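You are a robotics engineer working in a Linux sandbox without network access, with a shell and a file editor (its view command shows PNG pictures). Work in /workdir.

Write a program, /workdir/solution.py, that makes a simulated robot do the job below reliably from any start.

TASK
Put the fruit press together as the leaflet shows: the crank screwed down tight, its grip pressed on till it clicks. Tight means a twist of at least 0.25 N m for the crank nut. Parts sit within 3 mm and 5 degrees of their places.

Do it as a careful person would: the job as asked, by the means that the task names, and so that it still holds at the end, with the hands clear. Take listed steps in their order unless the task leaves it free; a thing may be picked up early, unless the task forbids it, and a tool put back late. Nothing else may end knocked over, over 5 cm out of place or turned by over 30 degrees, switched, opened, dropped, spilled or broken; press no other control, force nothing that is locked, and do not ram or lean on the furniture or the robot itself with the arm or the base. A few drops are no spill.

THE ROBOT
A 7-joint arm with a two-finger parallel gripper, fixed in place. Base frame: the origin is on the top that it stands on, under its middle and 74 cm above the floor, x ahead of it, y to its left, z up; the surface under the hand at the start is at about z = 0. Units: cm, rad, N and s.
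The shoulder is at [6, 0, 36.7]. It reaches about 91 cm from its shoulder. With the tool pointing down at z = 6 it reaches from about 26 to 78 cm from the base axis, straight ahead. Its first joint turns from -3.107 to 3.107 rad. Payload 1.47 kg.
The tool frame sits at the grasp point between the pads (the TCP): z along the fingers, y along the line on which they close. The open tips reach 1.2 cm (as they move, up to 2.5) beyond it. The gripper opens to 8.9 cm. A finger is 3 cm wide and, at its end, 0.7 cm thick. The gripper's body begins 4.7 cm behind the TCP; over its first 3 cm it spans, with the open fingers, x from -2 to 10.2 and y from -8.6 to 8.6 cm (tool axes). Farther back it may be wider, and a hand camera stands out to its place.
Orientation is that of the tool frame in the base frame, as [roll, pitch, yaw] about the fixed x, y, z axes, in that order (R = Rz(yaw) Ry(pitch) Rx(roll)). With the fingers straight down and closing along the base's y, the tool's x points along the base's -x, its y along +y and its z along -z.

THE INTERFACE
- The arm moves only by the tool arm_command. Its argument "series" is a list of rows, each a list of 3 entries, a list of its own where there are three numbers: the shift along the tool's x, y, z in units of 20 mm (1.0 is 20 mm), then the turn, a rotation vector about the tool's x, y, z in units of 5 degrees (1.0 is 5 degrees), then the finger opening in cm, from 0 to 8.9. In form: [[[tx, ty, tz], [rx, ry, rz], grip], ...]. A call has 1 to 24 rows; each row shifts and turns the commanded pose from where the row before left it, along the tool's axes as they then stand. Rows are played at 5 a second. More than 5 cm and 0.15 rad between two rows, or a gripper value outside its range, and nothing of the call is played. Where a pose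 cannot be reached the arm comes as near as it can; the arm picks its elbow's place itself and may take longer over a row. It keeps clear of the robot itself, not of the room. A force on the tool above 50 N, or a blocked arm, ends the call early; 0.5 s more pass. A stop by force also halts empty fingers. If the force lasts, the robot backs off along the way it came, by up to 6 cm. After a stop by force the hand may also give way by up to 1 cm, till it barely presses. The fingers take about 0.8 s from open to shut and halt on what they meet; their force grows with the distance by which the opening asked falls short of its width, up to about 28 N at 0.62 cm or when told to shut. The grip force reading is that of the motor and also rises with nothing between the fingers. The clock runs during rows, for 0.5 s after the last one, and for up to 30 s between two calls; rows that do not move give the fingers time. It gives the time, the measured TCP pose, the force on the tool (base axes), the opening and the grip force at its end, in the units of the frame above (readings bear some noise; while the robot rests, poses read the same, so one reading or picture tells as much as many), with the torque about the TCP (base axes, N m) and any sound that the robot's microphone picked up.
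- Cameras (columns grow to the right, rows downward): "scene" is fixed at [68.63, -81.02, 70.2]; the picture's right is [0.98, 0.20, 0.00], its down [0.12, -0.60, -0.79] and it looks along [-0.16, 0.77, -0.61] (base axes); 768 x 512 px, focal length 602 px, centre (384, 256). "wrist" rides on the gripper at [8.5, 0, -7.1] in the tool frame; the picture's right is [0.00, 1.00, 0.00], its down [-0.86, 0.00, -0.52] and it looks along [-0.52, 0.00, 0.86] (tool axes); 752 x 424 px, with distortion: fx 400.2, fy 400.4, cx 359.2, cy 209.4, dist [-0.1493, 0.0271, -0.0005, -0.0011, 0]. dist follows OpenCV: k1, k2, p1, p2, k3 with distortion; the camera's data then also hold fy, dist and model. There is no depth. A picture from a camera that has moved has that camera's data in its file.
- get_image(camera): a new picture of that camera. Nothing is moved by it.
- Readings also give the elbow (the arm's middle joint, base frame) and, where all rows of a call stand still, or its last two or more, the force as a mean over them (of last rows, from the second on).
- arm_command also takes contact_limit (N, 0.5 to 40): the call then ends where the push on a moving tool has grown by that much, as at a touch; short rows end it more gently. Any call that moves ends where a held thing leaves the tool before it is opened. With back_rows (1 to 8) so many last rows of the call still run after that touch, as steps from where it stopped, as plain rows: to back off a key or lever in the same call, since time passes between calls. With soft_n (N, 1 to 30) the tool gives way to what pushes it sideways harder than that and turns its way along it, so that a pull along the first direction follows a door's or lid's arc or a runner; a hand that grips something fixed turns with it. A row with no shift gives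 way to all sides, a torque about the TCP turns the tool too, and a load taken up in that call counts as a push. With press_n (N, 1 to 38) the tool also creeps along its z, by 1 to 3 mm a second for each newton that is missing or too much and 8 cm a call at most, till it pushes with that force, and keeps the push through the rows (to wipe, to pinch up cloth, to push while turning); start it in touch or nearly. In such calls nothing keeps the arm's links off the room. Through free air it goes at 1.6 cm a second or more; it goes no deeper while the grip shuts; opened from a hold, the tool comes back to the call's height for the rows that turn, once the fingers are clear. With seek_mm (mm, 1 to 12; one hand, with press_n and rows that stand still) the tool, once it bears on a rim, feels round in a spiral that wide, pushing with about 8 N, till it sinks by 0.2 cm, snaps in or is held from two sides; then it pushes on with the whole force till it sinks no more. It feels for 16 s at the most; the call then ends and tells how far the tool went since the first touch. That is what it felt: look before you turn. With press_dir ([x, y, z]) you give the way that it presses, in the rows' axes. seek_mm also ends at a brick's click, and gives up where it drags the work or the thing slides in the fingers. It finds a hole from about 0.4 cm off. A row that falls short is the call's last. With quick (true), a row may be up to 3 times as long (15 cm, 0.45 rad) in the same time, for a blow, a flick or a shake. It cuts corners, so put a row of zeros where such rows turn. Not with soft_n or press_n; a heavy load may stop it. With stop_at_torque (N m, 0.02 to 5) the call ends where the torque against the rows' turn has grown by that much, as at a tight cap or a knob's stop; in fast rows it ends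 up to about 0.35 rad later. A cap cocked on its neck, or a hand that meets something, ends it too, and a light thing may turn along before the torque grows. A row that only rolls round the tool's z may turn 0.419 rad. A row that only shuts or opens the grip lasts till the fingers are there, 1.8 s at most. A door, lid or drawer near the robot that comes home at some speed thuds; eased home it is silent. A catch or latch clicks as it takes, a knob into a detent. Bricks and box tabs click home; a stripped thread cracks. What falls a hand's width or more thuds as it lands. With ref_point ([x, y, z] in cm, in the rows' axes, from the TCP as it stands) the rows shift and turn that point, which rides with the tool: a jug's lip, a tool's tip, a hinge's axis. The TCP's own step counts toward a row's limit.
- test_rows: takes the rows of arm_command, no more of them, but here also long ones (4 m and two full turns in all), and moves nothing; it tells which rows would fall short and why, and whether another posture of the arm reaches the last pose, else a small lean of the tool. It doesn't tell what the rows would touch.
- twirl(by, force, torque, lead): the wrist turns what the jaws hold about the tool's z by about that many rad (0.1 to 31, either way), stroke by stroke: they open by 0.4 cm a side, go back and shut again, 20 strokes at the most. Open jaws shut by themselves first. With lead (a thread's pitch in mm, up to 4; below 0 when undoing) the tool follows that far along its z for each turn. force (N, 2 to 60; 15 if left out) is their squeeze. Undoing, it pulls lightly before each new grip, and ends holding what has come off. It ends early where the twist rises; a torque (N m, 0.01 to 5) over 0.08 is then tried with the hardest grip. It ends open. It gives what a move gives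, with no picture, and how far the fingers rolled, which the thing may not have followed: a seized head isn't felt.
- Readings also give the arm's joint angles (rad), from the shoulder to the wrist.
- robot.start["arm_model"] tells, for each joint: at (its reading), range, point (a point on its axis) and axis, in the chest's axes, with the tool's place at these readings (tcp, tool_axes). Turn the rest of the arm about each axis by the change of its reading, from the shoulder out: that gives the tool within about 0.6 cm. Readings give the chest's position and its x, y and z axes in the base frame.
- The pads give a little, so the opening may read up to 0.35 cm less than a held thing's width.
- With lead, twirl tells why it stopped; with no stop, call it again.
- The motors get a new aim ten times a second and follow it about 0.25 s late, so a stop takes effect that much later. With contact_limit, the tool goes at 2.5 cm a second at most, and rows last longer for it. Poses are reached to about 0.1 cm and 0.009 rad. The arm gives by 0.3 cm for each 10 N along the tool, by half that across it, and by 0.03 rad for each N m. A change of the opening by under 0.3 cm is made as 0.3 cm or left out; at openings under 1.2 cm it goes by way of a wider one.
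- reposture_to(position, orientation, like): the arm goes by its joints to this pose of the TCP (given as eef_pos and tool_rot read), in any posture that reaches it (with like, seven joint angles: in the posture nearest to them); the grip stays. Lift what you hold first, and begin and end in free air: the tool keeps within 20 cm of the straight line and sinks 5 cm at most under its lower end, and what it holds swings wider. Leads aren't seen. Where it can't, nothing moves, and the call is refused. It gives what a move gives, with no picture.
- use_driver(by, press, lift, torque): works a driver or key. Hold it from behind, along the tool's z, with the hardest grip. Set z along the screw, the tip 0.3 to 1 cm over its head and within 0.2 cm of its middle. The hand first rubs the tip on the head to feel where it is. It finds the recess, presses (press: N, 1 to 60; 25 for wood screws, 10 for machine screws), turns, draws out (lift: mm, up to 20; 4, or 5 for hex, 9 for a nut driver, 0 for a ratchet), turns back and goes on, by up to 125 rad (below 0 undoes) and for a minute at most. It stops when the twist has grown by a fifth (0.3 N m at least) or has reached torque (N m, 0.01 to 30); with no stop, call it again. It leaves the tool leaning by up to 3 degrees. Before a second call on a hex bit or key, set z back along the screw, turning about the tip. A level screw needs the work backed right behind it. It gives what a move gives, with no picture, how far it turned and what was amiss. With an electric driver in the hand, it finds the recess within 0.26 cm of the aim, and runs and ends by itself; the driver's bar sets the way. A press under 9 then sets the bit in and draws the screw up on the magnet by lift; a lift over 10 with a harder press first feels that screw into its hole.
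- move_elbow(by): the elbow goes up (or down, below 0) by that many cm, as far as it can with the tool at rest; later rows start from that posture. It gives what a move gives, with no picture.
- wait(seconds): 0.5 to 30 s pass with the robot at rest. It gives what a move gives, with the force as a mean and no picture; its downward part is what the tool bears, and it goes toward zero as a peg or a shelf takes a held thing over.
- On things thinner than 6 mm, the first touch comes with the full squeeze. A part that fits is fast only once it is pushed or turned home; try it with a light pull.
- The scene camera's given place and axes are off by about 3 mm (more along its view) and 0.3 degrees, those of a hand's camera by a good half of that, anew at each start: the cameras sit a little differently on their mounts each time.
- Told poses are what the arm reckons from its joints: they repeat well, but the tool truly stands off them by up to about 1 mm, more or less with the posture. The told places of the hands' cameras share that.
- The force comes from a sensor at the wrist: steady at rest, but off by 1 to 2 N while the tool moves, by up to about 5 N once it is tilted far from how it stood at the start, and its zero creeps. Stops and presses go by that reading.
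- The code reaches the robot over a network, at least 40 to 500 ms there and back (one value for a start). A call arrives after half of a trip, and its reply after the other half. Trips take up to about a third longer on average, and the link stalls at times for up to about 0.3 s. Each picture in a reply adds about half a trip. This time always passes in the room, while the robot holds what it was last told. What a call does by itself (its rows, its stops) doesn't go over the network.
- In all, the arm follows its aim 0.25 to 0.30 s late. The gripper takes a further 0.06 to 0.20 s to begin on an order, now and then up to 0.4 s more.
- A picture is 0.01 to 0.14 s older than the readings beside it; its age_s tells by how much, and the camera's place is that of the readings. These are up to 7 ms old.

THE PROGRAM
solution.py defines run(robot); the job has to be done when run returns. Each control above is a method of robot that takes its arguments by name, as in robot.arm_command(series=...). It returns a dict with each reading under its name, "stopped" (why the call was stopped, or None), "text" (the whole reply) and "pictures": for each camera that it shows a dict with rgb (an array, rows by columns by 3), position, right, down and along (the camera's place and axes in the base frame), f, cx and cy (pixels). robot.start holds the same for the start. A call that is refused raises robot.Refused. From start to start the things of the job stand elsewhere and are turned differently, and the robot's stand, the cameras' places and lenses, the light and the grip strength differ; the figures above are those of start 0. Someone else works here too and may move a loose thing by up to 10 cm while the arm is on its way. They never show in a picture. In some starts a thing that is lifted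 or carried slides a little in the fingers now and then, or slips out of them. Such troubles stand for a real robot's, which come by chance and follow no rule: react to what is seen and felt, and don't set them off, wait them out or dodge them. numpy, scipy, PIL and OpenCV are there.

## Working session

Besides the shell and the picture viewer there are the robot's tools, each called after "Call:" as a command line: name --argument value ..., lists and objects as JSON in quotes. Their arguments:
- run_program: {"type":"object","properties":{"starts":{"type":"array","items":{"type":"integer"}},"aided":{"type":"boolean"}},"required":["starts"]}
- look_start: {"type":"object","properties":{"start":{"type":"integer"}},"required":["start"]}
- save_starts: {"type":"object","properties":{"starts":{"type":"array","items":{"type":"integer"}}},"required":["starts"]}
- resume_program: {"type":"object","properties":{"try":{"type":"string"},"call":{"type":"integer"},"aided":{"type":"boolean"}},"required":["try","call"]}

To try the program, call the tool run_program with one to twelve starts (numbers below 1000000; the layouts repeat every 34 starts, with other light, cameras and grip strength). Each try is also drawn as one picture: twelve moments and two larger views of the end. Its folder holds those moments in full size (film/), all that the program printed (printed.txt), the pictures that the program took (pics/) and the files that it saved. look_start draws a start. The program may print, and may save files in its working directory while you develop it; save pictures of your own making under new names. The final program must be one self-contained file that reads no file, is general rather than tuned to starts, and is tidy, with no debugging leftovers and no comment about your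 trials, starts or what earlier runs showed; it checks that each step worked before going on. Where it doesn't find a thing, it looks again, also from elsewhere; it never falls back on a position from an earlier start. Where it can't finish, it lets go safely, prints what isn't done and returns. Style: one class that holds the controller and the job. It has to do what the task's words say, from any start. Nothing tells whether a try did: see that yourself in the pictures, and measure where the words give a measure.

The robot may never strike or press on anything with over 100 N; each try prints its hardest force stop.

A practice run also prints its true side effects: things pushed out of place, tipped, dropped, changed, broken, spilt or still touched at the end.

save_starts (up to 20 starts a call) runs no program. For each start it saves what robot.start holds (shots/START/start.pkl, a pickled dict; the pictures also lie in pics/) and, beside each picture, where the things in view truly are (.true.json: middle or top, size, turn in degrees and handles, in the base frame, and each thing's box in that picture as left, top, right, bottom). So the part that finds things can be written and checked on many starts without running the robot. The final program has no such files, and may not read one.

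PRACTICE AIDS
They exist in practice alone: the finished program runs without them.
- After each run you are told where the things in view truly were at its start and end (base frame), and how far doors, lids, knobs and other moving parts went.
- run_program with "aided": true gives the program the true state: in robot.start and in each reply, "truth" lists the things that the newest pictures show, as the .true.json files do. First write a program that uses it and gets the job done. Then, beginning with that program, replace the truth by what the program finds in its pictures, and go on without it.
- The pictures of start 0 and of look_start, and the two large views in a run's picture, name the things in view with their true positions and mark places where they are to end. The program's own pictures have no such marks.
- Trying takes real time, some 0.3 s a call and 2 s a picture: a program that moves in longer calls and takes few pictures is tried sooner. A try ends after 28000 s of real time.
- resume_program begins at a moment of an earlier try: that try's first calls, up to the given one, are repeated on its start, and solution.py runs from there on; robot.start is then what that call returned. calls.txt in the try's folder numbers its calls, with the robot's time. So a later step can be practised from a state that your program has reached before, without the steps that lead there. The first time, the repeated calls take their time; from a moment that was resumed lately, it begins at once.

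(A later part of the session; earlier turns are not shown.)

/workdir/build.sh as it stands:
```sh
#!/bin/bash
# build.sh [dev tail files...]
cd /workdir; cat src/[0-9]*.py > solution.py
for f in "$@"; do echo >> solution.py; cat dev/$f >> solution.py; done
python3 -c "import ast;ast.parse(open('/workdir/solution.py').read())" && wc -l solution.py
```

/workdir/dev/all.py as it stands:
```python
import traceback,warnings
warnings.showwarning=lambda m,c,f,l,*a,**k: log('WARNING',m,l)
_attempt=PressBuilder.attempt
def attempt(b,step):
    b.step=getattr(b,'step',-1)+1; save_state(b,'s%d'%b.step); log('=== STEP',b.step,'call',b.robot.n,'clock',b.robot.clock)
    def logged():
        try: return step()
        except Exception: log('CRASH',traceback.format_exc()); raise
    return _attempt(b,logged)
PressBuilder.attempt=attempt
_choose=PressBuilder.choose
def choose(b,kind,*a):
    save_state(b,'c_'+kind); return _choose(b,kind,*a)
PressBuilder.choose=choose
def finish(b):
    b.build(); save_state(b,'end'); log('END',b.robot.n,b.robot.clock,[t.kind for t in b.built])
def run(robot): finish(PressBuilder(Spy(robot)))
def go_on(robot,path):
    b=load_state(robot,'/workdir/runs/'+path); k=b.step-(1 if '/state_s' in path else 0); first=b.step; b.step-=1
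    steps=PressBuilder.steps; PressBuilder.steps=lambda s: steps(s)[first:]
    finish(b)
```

```bash
cd /workdir && ./build.sh spy.py all.py && wc -l src/*.py solution.py && ls dev && ls -d tries/* 2>/dev/null | tail -5; ls
```

```text
2521 solution.py
   119 src/10_geometry.py
   262 src/20_arm.py
    81 src/30_shapes.py
    45 src/33_fixtures.py
   177 src/35_parts.py
   199 src/40_vision.py
   176 src/42_search.py
    86 src/44_board.py
   218 src/60_motion.py
   117 src/62_looking.py
   126 src/63_finding.py
   184 src/64_planning.py
   267 src/66_handling.py
   163 src/70_job.py
   145 src/72_crank.py
    39 src/80_build.py
     3 src/99_run.py
  2521 solution.py
  4928 total
a.png
all.py
b.png
base.py
collect.py
data
dims.py
e1.py
e2.py
kin0.py
lib.py
meas.py
odd.sh
recal.py
refuse.py
refuse2.py
room.py
sheet.py
sheet0.png
sheet12.png
sheet16.png
sheet20.png
sheet24.png
sheet28.png
sheet32.png
sheet4.png
sheet8.png
show.sh
spy.py
src_v1
sub.py
sum.sh
t0.py
t1.py
t10.py
t11.py
t12.py
t13.py
t14.py
t15.py
t16.py
t17.py
t18.py
t19.py
t2.py
t20.py
t3.py
t4.py
t5.py
t6.py
t7.py
t8.py
t9.py
tile.py
truth.py
build.sh
dev
pics
runs
shots
solution.py
src
start0
```

```bash
cd /workdir && cat src/0*.py src/10_geometry.py src/20_arm.py src/30_shapes.py 2>/dev/null
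```

```text
"""Puts the fruit press together: eight staves, ring, plunger, spacer, washer, crank nut and grip.

Every part is found by fitting its shape to pictures, is measured again in the fingers, is put on under
force control and is then looked at in its place. Lengths are in cm, poses are 4 x 4 matrices.
"""
from types import SimpleNamespace as Record

import cv2
import numpy as np
from scipy.optimize import least_squares
from scipy.spatial import ConvexHull
from scipy.spatial.transform import Rotation

# ---------------------------------------------------------------------------------------------- geometry

X, Y, Z = np.eye(3)
DEG = np.pi / 180


def norm(v):
    return np.sqrt((v * v).sum(-1))


def unit(v):
    v = np.asarray(v, float)
    return v / (norm(v)[..., None] + 1e-12)


def spin(angle, axis):
    """Rotations by an angle, or an array of angles, about the axis with the given index."""
    angle = np.asarray(angle, float)
    i, j = (axis + 1) % 3, (axis + 2) % 3
    rot = np.zeros(angle.shape + (3, 3))
    rot[..., axis, axis] = 1
    rot[..., i, i] = rot[..., j, j] = np.cos(angle)
    rot[..., j, i] = np.sin(angle)
    rot[..., i, j] = -np.sin(angle)
    return rot


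def from_vector(vector):
    return Rotation.from_rotvec(vector).as_matrix()


def to_vector(rot):
    return Rotation.from_matrix(rot).as_rotvec()


def swing(a, b):
    """The least rotation that takes direction a to direction b."""
    axis = np.cross(a, b)
    return from_vector(unit(axis) * np.arctan2(norm(axis), np.dot(a, b)))


def pose(place=(0, 0, 0), rot=np.eye(3)):
    place, rot = np.asarray(place, float), np.asarray(rot, float)
    out = np.zeros(np.broadcast_shapes(place.shape[:-1], rot.shape[:-2]) + (4, 4))
    out[..., :3, :3], out[..., :3, 3], out[..., 3, 3] = rot, place, 1
    return out


def turned(angle, axis=2):
    return pose(rot=spin(angle, axis))


def inverse(frame):
    rot = np.swapaxes(frame[..., :3, :3], -1, -2)
    return pose(-(rot @ frame[..., :3, 3:])[..., 0], rot)


def apply(frame, points):
    """Points (n, 3) as seen from outside a frame, or from outside each frame of a stack."""
    return points @ np.swapaxes(frame[..., :3, :3], -1, -2) + frame[..., None, :3, 3]


def shifted(frame, shift):
    out = np.array(frame)
    out[..., :3, 3] += shift
    return out


def nudged(frame, step):
    """A frame shifted by step[:3] and turned about its origin by step[3:], both in the outer axes."""
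    return pose(frame[..., :3, 3] + step[..., :3], from_vector(step[..., 3:]) @ frame[..., :3, :3])


def difference(frame, origin):
    """The step that nudges origin to frame."""
    return np.concatenate([frame[:3, 3] - origin[:3, 3], to_vector(frame[:3, :3] @ origin[:3, :3].T)])


def between(start, goal, step, turn):
    """Evenly spaced frames from after the start up to the goal."""
    way = difference(goal, start)
    count = int(max(norm(way[:3]) / step, norm(way[3:]) / turn)) + 1
    return [nudged(start, way * (k + 1) / count) for k in range(count)]


def angle_between(a, b):
    return float(np.arccos(np.clip(np.dot(unit(a), unit(b)), -1, 1)))


def ramp(values, zero, one):
    return np.clip((values - zero) / (one - zero), 0, 1)


def heading(angle):
    angle = np.asarray(angle, float)
    return np.stack([np.cos(angle), np.sin(angle), 0 * angle], -1)


def grid(*axes):
    return np.stack(np.meshgrid(*axes, indexing="ij"), -1).reshape(-1, len(axes)).astype(float)


def spaced(low, high, gap):
    return np.linspace(low, high, max(2, int(np.ceil((high - low) / gap - 1e-9)) + 1))


# ------------------------------------------------------------------------------------------- arm and hand

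SHOULDER = np.array([6.0, 0.0, 36.7])
UPPER_ARM = np.array([5.25, 0.0, 29.3])
FOREARM = np.array([-7.75, 0.0, 34.25])
WRIST = np.array([-7.6, 0.0, 9.7])
HAND_LENGTH = 14.98
JOINT_LOW = np.array([-3.054, -2.024, -3.054, -0.052, -3.054, -1.658, -3.054])
JOINT_HIGH = np.array([3.054, 2.059, 3.054, 3.159, 3.054, 3.106, 3.054])
JOINT_AXES = (2, 1, 2, 1, 2, 1, 2)
WIDE_OPEN = 8.9

# Balls that cover the links: the joint that carries each, its centre from that joint, and its radius.
LINK_BALLS = [(2, (0, 0, 12), 7.0), (2, (0, 0, 20), 6.5), (2, (5.25, 0, 29.3), 8.0),
              (3, (-7.75, 0, 4), 6.5), (3, (-7.75, 0, 12), 5.5), (3, (-7.75, 0, 19), 5.0),
              (4, (0, 0, -10), 5.0), (4, (0, -3, -5), 4.8), (4, (0, -3.5, 0), 4.8), (4, (0, 1, 0), 4.8),
              (5, (-4, 0, 0), 4.8), (5, (-7.6, 0, -2.5), 4.8), (5, (-7.6, 0, 2.5), 4.6), (5, (-7.6, 0, 7), 4.6)]
LINK_RADII = np.array([ball[2] for ball in LINK_BALLS])


def joint_frames(joints):
    """The axes of each link, the point on each joint's axis and the tool's pose, for one posture or many."""
    joints = np.asarray(joints, float)
    rots = [spin(joints[..., 0], 2)]
    for k in range(1, 7):
        rots.append(rots[-1] @ spin(joints[..., k], JOINT_AXES[k]))
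    shoulder = SHOULDER + 0 * joints[..., :3]
    elbow = shoulder + rots[2] @ UPPER_ARM
    wrist = elbow + rots[3] @ FOREARM
    flange = wrist + rots[5] @ WRIST
    tool = pose(flange + rots[6][..., 2] * HAND_LENGTH, rots[6] * [-1, -1, 1])
    return rots, [shoulder, shoulder, shoulder, elbow, wrist, wrist, flange], tool


def tool_pose(joints):
    return joint_frames(joints)[2]


def link_balls(joints):
    rots, places, _ = joint_frames(joints)
    return np.stack([places[k] + rots[k] @ np.array(centre, float) for k, centre, _ in LINK_BALLS], -2)


def joint_room(joints):
    return np.minimum(joints - JOINT_LOW, JOINT_HIGH - joints).min(-1)


def postures(tool, count=90):
    """All postures that reach a tool pose, for evenly spaced angles of the last joint."""
    last = np.linspace(JOINT_LOW[6], JOINT_HIGH[6], count)
    hand = tool[:3, :3] @ spin(-last - np.pi, 2)
    reach = tool[:3, 3] - tool[:3, 2] * HAND_LENGTH - hand @ WRIST - SHOULDER
    upper, fore = norm(UPPER_ARM), norm(FOREARM)
    cosine = (norm(reach) ** 2 - upper ** 2 - fore ** 2) / (2 * upper * fore)
    keep = np.abs(cosine) < 0.9995
    last, hand, line = last[keep], hand[keep], unit(reach[keep])
    bend = np.arccos(cosine[keep]) + np.arctan2(UPPER_ARM[0], UPPER_ARM[2]) - np.arctan2(FOREARM[0], FOREARM[2])
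    elbow = spin(bend, 1)
    chord = unit(UPPER_ARM + elbow @ FOREARM)
    local = np.stack([np.cross(Y, chord), Y + 0 * chord, chord], 1)
    slant = (local @ elbow[:, :, 2:])[..., 0]
    along = (hand[:, :, 1] * line).sum(1)
    across = hand[:, :, 1] - line * along[:, None]
    swivel = -slant[:, 2] * along / (slant[:, 0] * norm(across) + 1e-12)
    out = []
    for side in (1, -1):
        sine = side * np.sqrt(np.clip(1 - swivel ** 2, 0, 1))
        x = unit(across) * swivel[:, None] + np.cross(line, unit(across)) * sine[:, None]
        arm = np.stack([x, np.cross(line, x), line], 2) @ local
        rest = np.swapaxes(arm @ elbow, 1, 2) @ hand
        roll, pitch = np.arctan2(-rest[:, 0, 1], rest[:, 1, 1]), np.arctan2(-rest[:, 2, 0], rest[:, 2, 2])
        pitch = np.where(pitch < -2.4, pitch + 2 * np.pi, pitch)
        for s in (1, -1):
            out.append(np.stack([np.arctan2(s * arm[:, 1, 2], s * arm[:, 0, 2]),
                                 s * np.arccos(np.clip(arm[:, 2, 2], -1, 1)),
                                 np.arctan2(s * arm[:, 2, 1], -s * arm[:, 2, 0]),
                                 bend, roll, pitch, last], 1)[np.abs(swivel) < 1])
    out = np.concatenate(out)
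    return out[joint_room(out) > 0.1]


def unhandiness(tools):
    """A guess at how hard tool poses are for the arm: it likes the fingers down, or outward when far."""
    outward = (tools[..., :3, 3] - SHOULDER) * [1, 1, 0]
    lean = np.interp(norm(outward), (10, 25, 55, 80), (-0.3, 0, 0.1, 0.9))
    easiest = unit(outward) * np.sin(lean)[..., None] - Z * np.cos(lean)[..., None]
    inward = np.maximum(-(tools[..., :3, 2] * unit(outward)).sum(-1), 0)
    return (3 * (1 - (tools[..., :3, 2] * easiest).sum(-1)) + inward * ramp(norm(outward), 30, 60)
            + 0.3 * np.maximum(-(tools[..., :3, 0] * unit(outward)).sum(-1), 0) ** 2)


def follow(joints, goal):
    """The postures by which the arm takes the tool straight to a pose, or None if it can't."""
    start = tool_pose(joints)
    way = difference(goal, start)
    count = int(max(norm(way[:3]) / 2, norm(way[3:]) / 0.12)) + 1
    path = [np.array(joints, float)]
    for share in np.arange(1, count + 1) / count:
        aim, joints = nudged(start, way * share), path[-1]
        for _ in range(12):
            rots, places, tool = joint_frames(joints)
            error = difference(aim, tool) * [1, 1, 1, 20, 20, 20]
            if norm(error) < 0.03:
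                break
            axes = np.array([rot[:, k] for rot, k in zip(rots, JOINT_AXES)])
            jacobian = np.hstack([np.cross(axes, tool[:3, 3] - places), 20 * axes]).T
            joints = joints + jacobian.T @ np.linalg.solve(jacobian @ jacobian.T + 0.05 * np.eye(6), error)
        else:
            return None
        if joint_room(joints) < 0.03 or np.abs(joints - path[-1]).max() > 0.6:
            return None
        path.append(joints)


def follow_all(joints, goals):
    """The postures on each leg of a way through several poses, for as many legs as the arm can follow."""
    leg = follow(joints, goals[0]) if goals else None
    return [] if leg is None else [leg] + follow_all(leg[-1], goals[1:])


def awkwardness(joints):
    """A cost that favours a high elbow, an untwisted arm and joints far from their ends."""
    elbow = joint_frames(joints)[1][3]
    room = np.minimum(joints - JOINT_LOW, JOINT_HIGH - joints)
    return (0.4 * joints[..., 2] ** 2 + 0.12 * joints[..., 4] ** 2 + 0.03 * (66 - elbow[..., 2])
            + 8 * (np.maximum(0.55 - room, 0) ** 2).sum(-1) + 6 * np.maximum(0.75 - joints[..., 3], 0)
            + np.maximum(np.abs(joints[..., 0]) - 1.7, 0))


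def tip_reach(opening):
    """How far the fingertips stand beyond the tool's centre; they swing on links."""
    return np.sqrt(5.5 ** 2 - (opening / 2 - 0.9) ** 2) - 3.0


def balls(centres, radius):
    return np.column_stack([centres, np.broadcast_to(radius, len(centres))])


def both_sides(cloud):
    return np.vstack([cloud, cloud * np.array([1, -1, 1, 1])[:cloud.shape[1]]])


def finger_balls(opening, gap=0.5):
    half, tip = opening / 2, tip_reach(opening)
    pad = grid(spaced(-1.4, 1.4, gap), [half + 0.1, half + 0.58], spaced(tip - 3.9, tip - 0.1, gap))
    back = grid(spaced(-0.8, 0.8, gap), [half + 1.2], spaced(tip - 3.9, tip - 1.0, gap))
    return both_sides(balls(np.vstack([pad, back]), 0.1))


def body_balls(opening, gap=1.2):
    """Balls over the finger links, the gripper's body and the camera."""
    joint = np.array([0, opening / 2 + 1.15, tip_reach(opening) - 4.55])
    knuckle = [0, np.interp(opening, (0, 3.3, 6, 8.9), (4.5, 6.1, 7.3, 8.1)),
               np.interp(opening, (0, 3.3, 6, 8.9), (-4.4, -5.0, -5.8, -7.0))]
    outer = np.vstack([np.linspace(joint, joint + [0, 1.6, -1.75], 4), np.linspace(joint + [0, 1.6, -1.75], knuckle, 4),
                       np.linspace(knuckle, [0, 4, -8.5], 4)])
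    inner = np.vstack([np.linspace(joint, [0, 2, -7], 5)[:3] + side * X for side in (-0.7, 0.7)])
    shell = grid(spaced(-1, 1, gap / 2), spaced(-1, 1, gap / 4), spaced(-15, -5.6, gap))
    shell = shell[(np.abs(shell[:, :2]).max(1) > 0.99) | (shell[:, 2] > -5.7)]
    shell[:, 0] *= np.interp(shell[:, 2], (-15, -5.6), (2.8, 1.8))
    shell[:, 1] *= 4.0
    return np.vstack([both_sides(balls(np.vstack([outer, inner]), 0.75)), balls(shell, 0.9),
                      balls(grid([-4.8], [-0.9, 0.9], [-11.2, -10, -8.9]), 1.0),
                      balls(np.array([[9.3, -0.5, -8.4], [9.3, 0.5, -8.4]]), 1.8),
                      balls(np.linspace([4, 0, -11.8], [7.6, 0, -9.4], 4), 1.0), balls(grid([0], [-4.8, 4.8], [-16.4]), 1.3)])


def hand_balls(opening):
    return np.vstack([finger_balls(opening), body_balls(opening)])


def rough_hand_balls(opening):
    """A few large balls around the whole hand, for moves through free air."""
    half, tip = opening / 2, tip_reach(opening)
    fingers = balls(grid([-0.8, 0.8], [half + 0.5], tip - np.array([0.7, 2.3, 4.0])), 1.1)
    links = np.array([[0, half + 2.6, tip - 6.2, 1.5], [0, np.interp(opening, (0, 8.9), (4.3, 7.6)), tip - 7.7, 1.7]])
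    body = balls(grid([0], [2.6], [-7.6, -10.5, -14]), np.array([3.4, 3.7, 4.0]))
    return np.vstack([both_sides(np.vstack([fingers, links, body])),
                      [[-4, 0, -10, 2.8], [9.3, 0, -8.4, 2.2], [5.5, 0, -10.8, 2.0]]])


def finger_solids(opening):
    """Convex solids over the fingers and their links, for what they hide from the hand's camera."""
    half, tip = opening / 2, tip_reach(opening)
    pad = np.vstack([grid((-1.55, 1.55), (half, half + 0.8), (tip - 4.1, tip + 0.03)),
                     grid((-1, 1), [half + 1.45], (tip - 4.1, tip - 0.8))])
    link = grid((-1.5, 1.5), (half + 0.2, half + 3.5), (tip - 7.5, tip - 3.8))
    return [solid(corners * [1, side, 1]) for corners in (pad, link) for side in (1, -1)]


def block(xs, ys, zs):
    """An obstacle that is a box."""
    low, high = np.array([xs, ys, zs], float).T
    return Record(frame=pose((low + high) / 2), size=(high - low) / 2, bore=None)


def drum(radius, zs, bore=0.0, centre=(0, 0)):
    """An obstacle that is an upright cylinder or tube."""
    return Record(frame=pose((*centre, (zs[0] + zs[1]) / 2)), size=np.array([radius, radius, (zs[1] - zs[0]) / 2]),
                  bore=bore)


def placed(obstacles, frame):
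    return [Record(frame=frame @ o.frame, size=o.size, bore=o.bore) for o in obstacles]


def swollen(obstacles, margin):
    return [Record(frame=o.frame, size=o.size + margin, bore=o.bore and o.bore - margin) for o in obstacles]


def distances(points, obstacles, far=6.0):
    """The distance from each point to the nearest obstacle, up to far; it is below zero inside one."""
    flat = points.reshape(-1, 3)
    out = np.full(len(flat), far)
    low, high = flat.min(0) - far, flat.max(0) + far
    for o in obstacles:
        centre, extent = o.frame[:3, 3], np.abs(o.frame[:3, :3]) @ o.size
        if (centre - extent > high).any() or (centre + extent < low).any():
            continue
        x, y, z = np.abs(o.frame[:3, :3].T @ (flat - centre).T)
        if o.bore is None:
            a, b = x - o.size[0], y - o.size[1]
        else:
            radius = np.hypot(x, y)
            a, b = radius - o.size[0], (o.bore or -far) - radius
        c = z - o.size[2]
        outside = np.sqrt(np.maximum(a, 0) ** 2 + np.maximum(b, 0) ** 2 + np.maximum(c, 0) ** 2)
        out = np.minimum(out, outside + np.minimum(np.maximum(np.maximum(a, b), c), 0))
    return out.reshape(points.shape[:-1])


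def clearance(cloud, frames, obstacles, far=6.0):
    """The least gap between a cloud of balls, carried by each of the frames, and the obstacles."""
    return (distances(apply(frames, cloud[:, :3]), obstacles, far + cloud[:, 3].max()) - cloud[:, 3]).min(-1)


TABLE = [block((-200, 200), (-200, 200), (-50, 0))]
STAND = [block((-15, 13.4), (-13.4, 22), (6.8, 10)), drum(12.0, (0, 7)), drum(3.2, (10, 120), centre=(-11.5, 17)),
         drum(6.4, (10, 12), centre=SHOULDER[:2]), drum(5.4, (10, 42), centre=SHOULDER[:2])]


def within_reach(tools, obstacles):
    """Whether the wrist behind each tool pose is near enough for the arm, and clear of it and of the obstacles."""
    wrist = balls(grid([0], [0], (-17.7, -24.7, -27.2)), 4.6)
    reaches = norm(apply(tools, wrist[:, :3]) - SHOULDER)
    return (reaches[..., 1] < 72.3) & (reaches.min(-1) > 13.5) & (clearance(wrist, tools, obstacles, 2.0) > 0.9)


def arm_clearance(joints, cloud, obstacles):
    """The least gap between the arm and the obstacles, or between the arm and itself or its hand."""
    centres, tool = link_balls(joints), tool_pose(joints)
    outside = (distances(centres[..., 1:, :], obstacles, 14.0) - LINK_RADII[1:]).min(-1)
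    hand = apply(tool, cloud[:, :3])
    ends = np.concatenate([hand, centres[..., 7:, :]], -2)
    upper = norm(ends[..., None, :] - centres[..., None, :2, :]) - LINK_RADII[:2]
    upper = (upper.min(-1) - np.concatenate([cloud[:, 3], LINK_RADII[7:]])).min(-1)
    top = (norm(ends - SHOULDER) - 8.0 - np.concatenate([cloud[:, 3], LINK_RADII[7:]])).min(-1)
    fore = ((norm(hand[..., None, :] - centres[..., None, 2:7, :]) - LINK_RADII[2:7]).min(-1) - cloud[:, 3]).min(-1)
    return np.minimum(np.minimum(outside, top), np.minimum(upper, fore + 1.0))


# ------------------------------------------------------------------------------------------------ shapes


def lathe(profile, sides=40, centre=(0, 0, 0)):
    """Corners of a convex solid of revolution with the given (radius, height) profile."""
    ring = heading(np.arange(sides) * 2 * np.pi / sides)
    return np.concatenate([ring * r + Z * z for r, z in profile]) + centre


def bevelled_disc(radius, height, bevel):
    return lathe([(radius - bevel, 0), (radius, bevel), (radius, height - bevel), (radius - bevel, height)])


def bevelled_box(sides, bevel):
    return np.vstack([grid(*(np.array(sides) + np.outer(inward, (bevel, -bevel)))) for inward in 1 - np.eye(3)])


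def solid(corners):
    """A convex solid: its corners, its planes and its edges (ends, both normals, whether it is a crease)."""
    hull = ConvexHull(corners)
    edges = []
    for i, (face, neighbours) in enumerate(zip(hull.simplices, hull.neighbors)):
        for k, j in enumerate(neighbours):
            n1, n2 = hull.equations[i, :3], hull.equations[j, :3]
            if j > i and n1 @ n2 < 1 - 1e-7:
                a, b = corners[np.delete(face, k)]
                edges.append((a, b, n1, n2, n1 @ n2 < 0.8))
    centre = (corners.min(0) + corners.max(0)) / 2
    return Record(corners=corners, planes=np.unique(hull.equations.round(6), axis=0), edges=edges,
                  centre=centre, radius=norm(corners - centre).max())


def outline(corners, normal):
    """Edges of a closed line on a face; they are seen whenever that face is."""
    return [(a, b, normal, normal, True) for a, b in zip(corners, np.roll(corners, -1, 0))]


def circle(radius, height, normal=Z, sides=24):
    return outline(lathe([(radius, height)], sides), normal)


def rectangle(frame, length, width, normal=Z):
    corners = np.array([[-1, -1, 0], [1, -1, 0], [1, 1, 0], [-1, 1, 0]]) * [length / 2, width / 2, 0]
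    return outline(apply(frame, corners), normal)


def shape(bodies, lines=(), gap=0.3):
    """Sample points on the edges of a union of convex solids, and on further lines."""
    solids = [solid(corners) for corners in bodies]
    rows = []
    for owner, edges in [(s, s.edges) for s in solids] + [(None, lines)]:
        others = [s for s in solids if owner is not None and s is not owner]
        for a, b, n1, n2, crease in edges:
            count = max(1, int(round(norm(b - a) / gap)))
            for point in a + (b - a) * (np.arange(count)[:, None] + 0.5) / count:
                if all((s.planes[:, :3] @ point + s.planes[:, 3]).max() > 0.02 for s in others):
                    rows.append(np.concatenate([point, unit(b - a), n1, n2, [crease, norm(b - a) / count]]))
    rows = np.array(rows)
    return Record(solids=solids, points=rows[:, :3], tangents=rows[:, 3:6], n1=rows[:, 6:9], n2=rows[:, 9:12],
                  crease=rows[:, 12] > 0, length=rows[:, 13])


def joined(pieces):
    """One shape from several; each comes with the solids that hide things and with its frame."""
    turn = {name: np.vstack([getattr(model, name) @ frame[:3, :3].T for model, _, frame in pieces])
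            for name in ("tangents", "n1", "n2")}
    keep = {name: np.concatenate([getattr(model, name) for model, _, _ in pieces]) for name in ("crease", "length")}
    return Record(points=np.vstack([apply(frame, model.points) for model, _, frame in pieces]), **turn, **keep,
                  solids=[solid(apply(frame, body.corners)) for _, solids, frame in pieces for body in solids])


def spread_out(points, count):
    """The indices of some points that lie as far from each other as they can."""
    chosen, gaps = [], norm(points - points.mean(0))
    for k in range(min(count, len(points))):
        chosen.append(gaps.argmax())
        reach = norm(points - points[chosen[-1]])
        gaps = np.minimum(gaps, reach) if k else reach
    return np.array(chosen)
```

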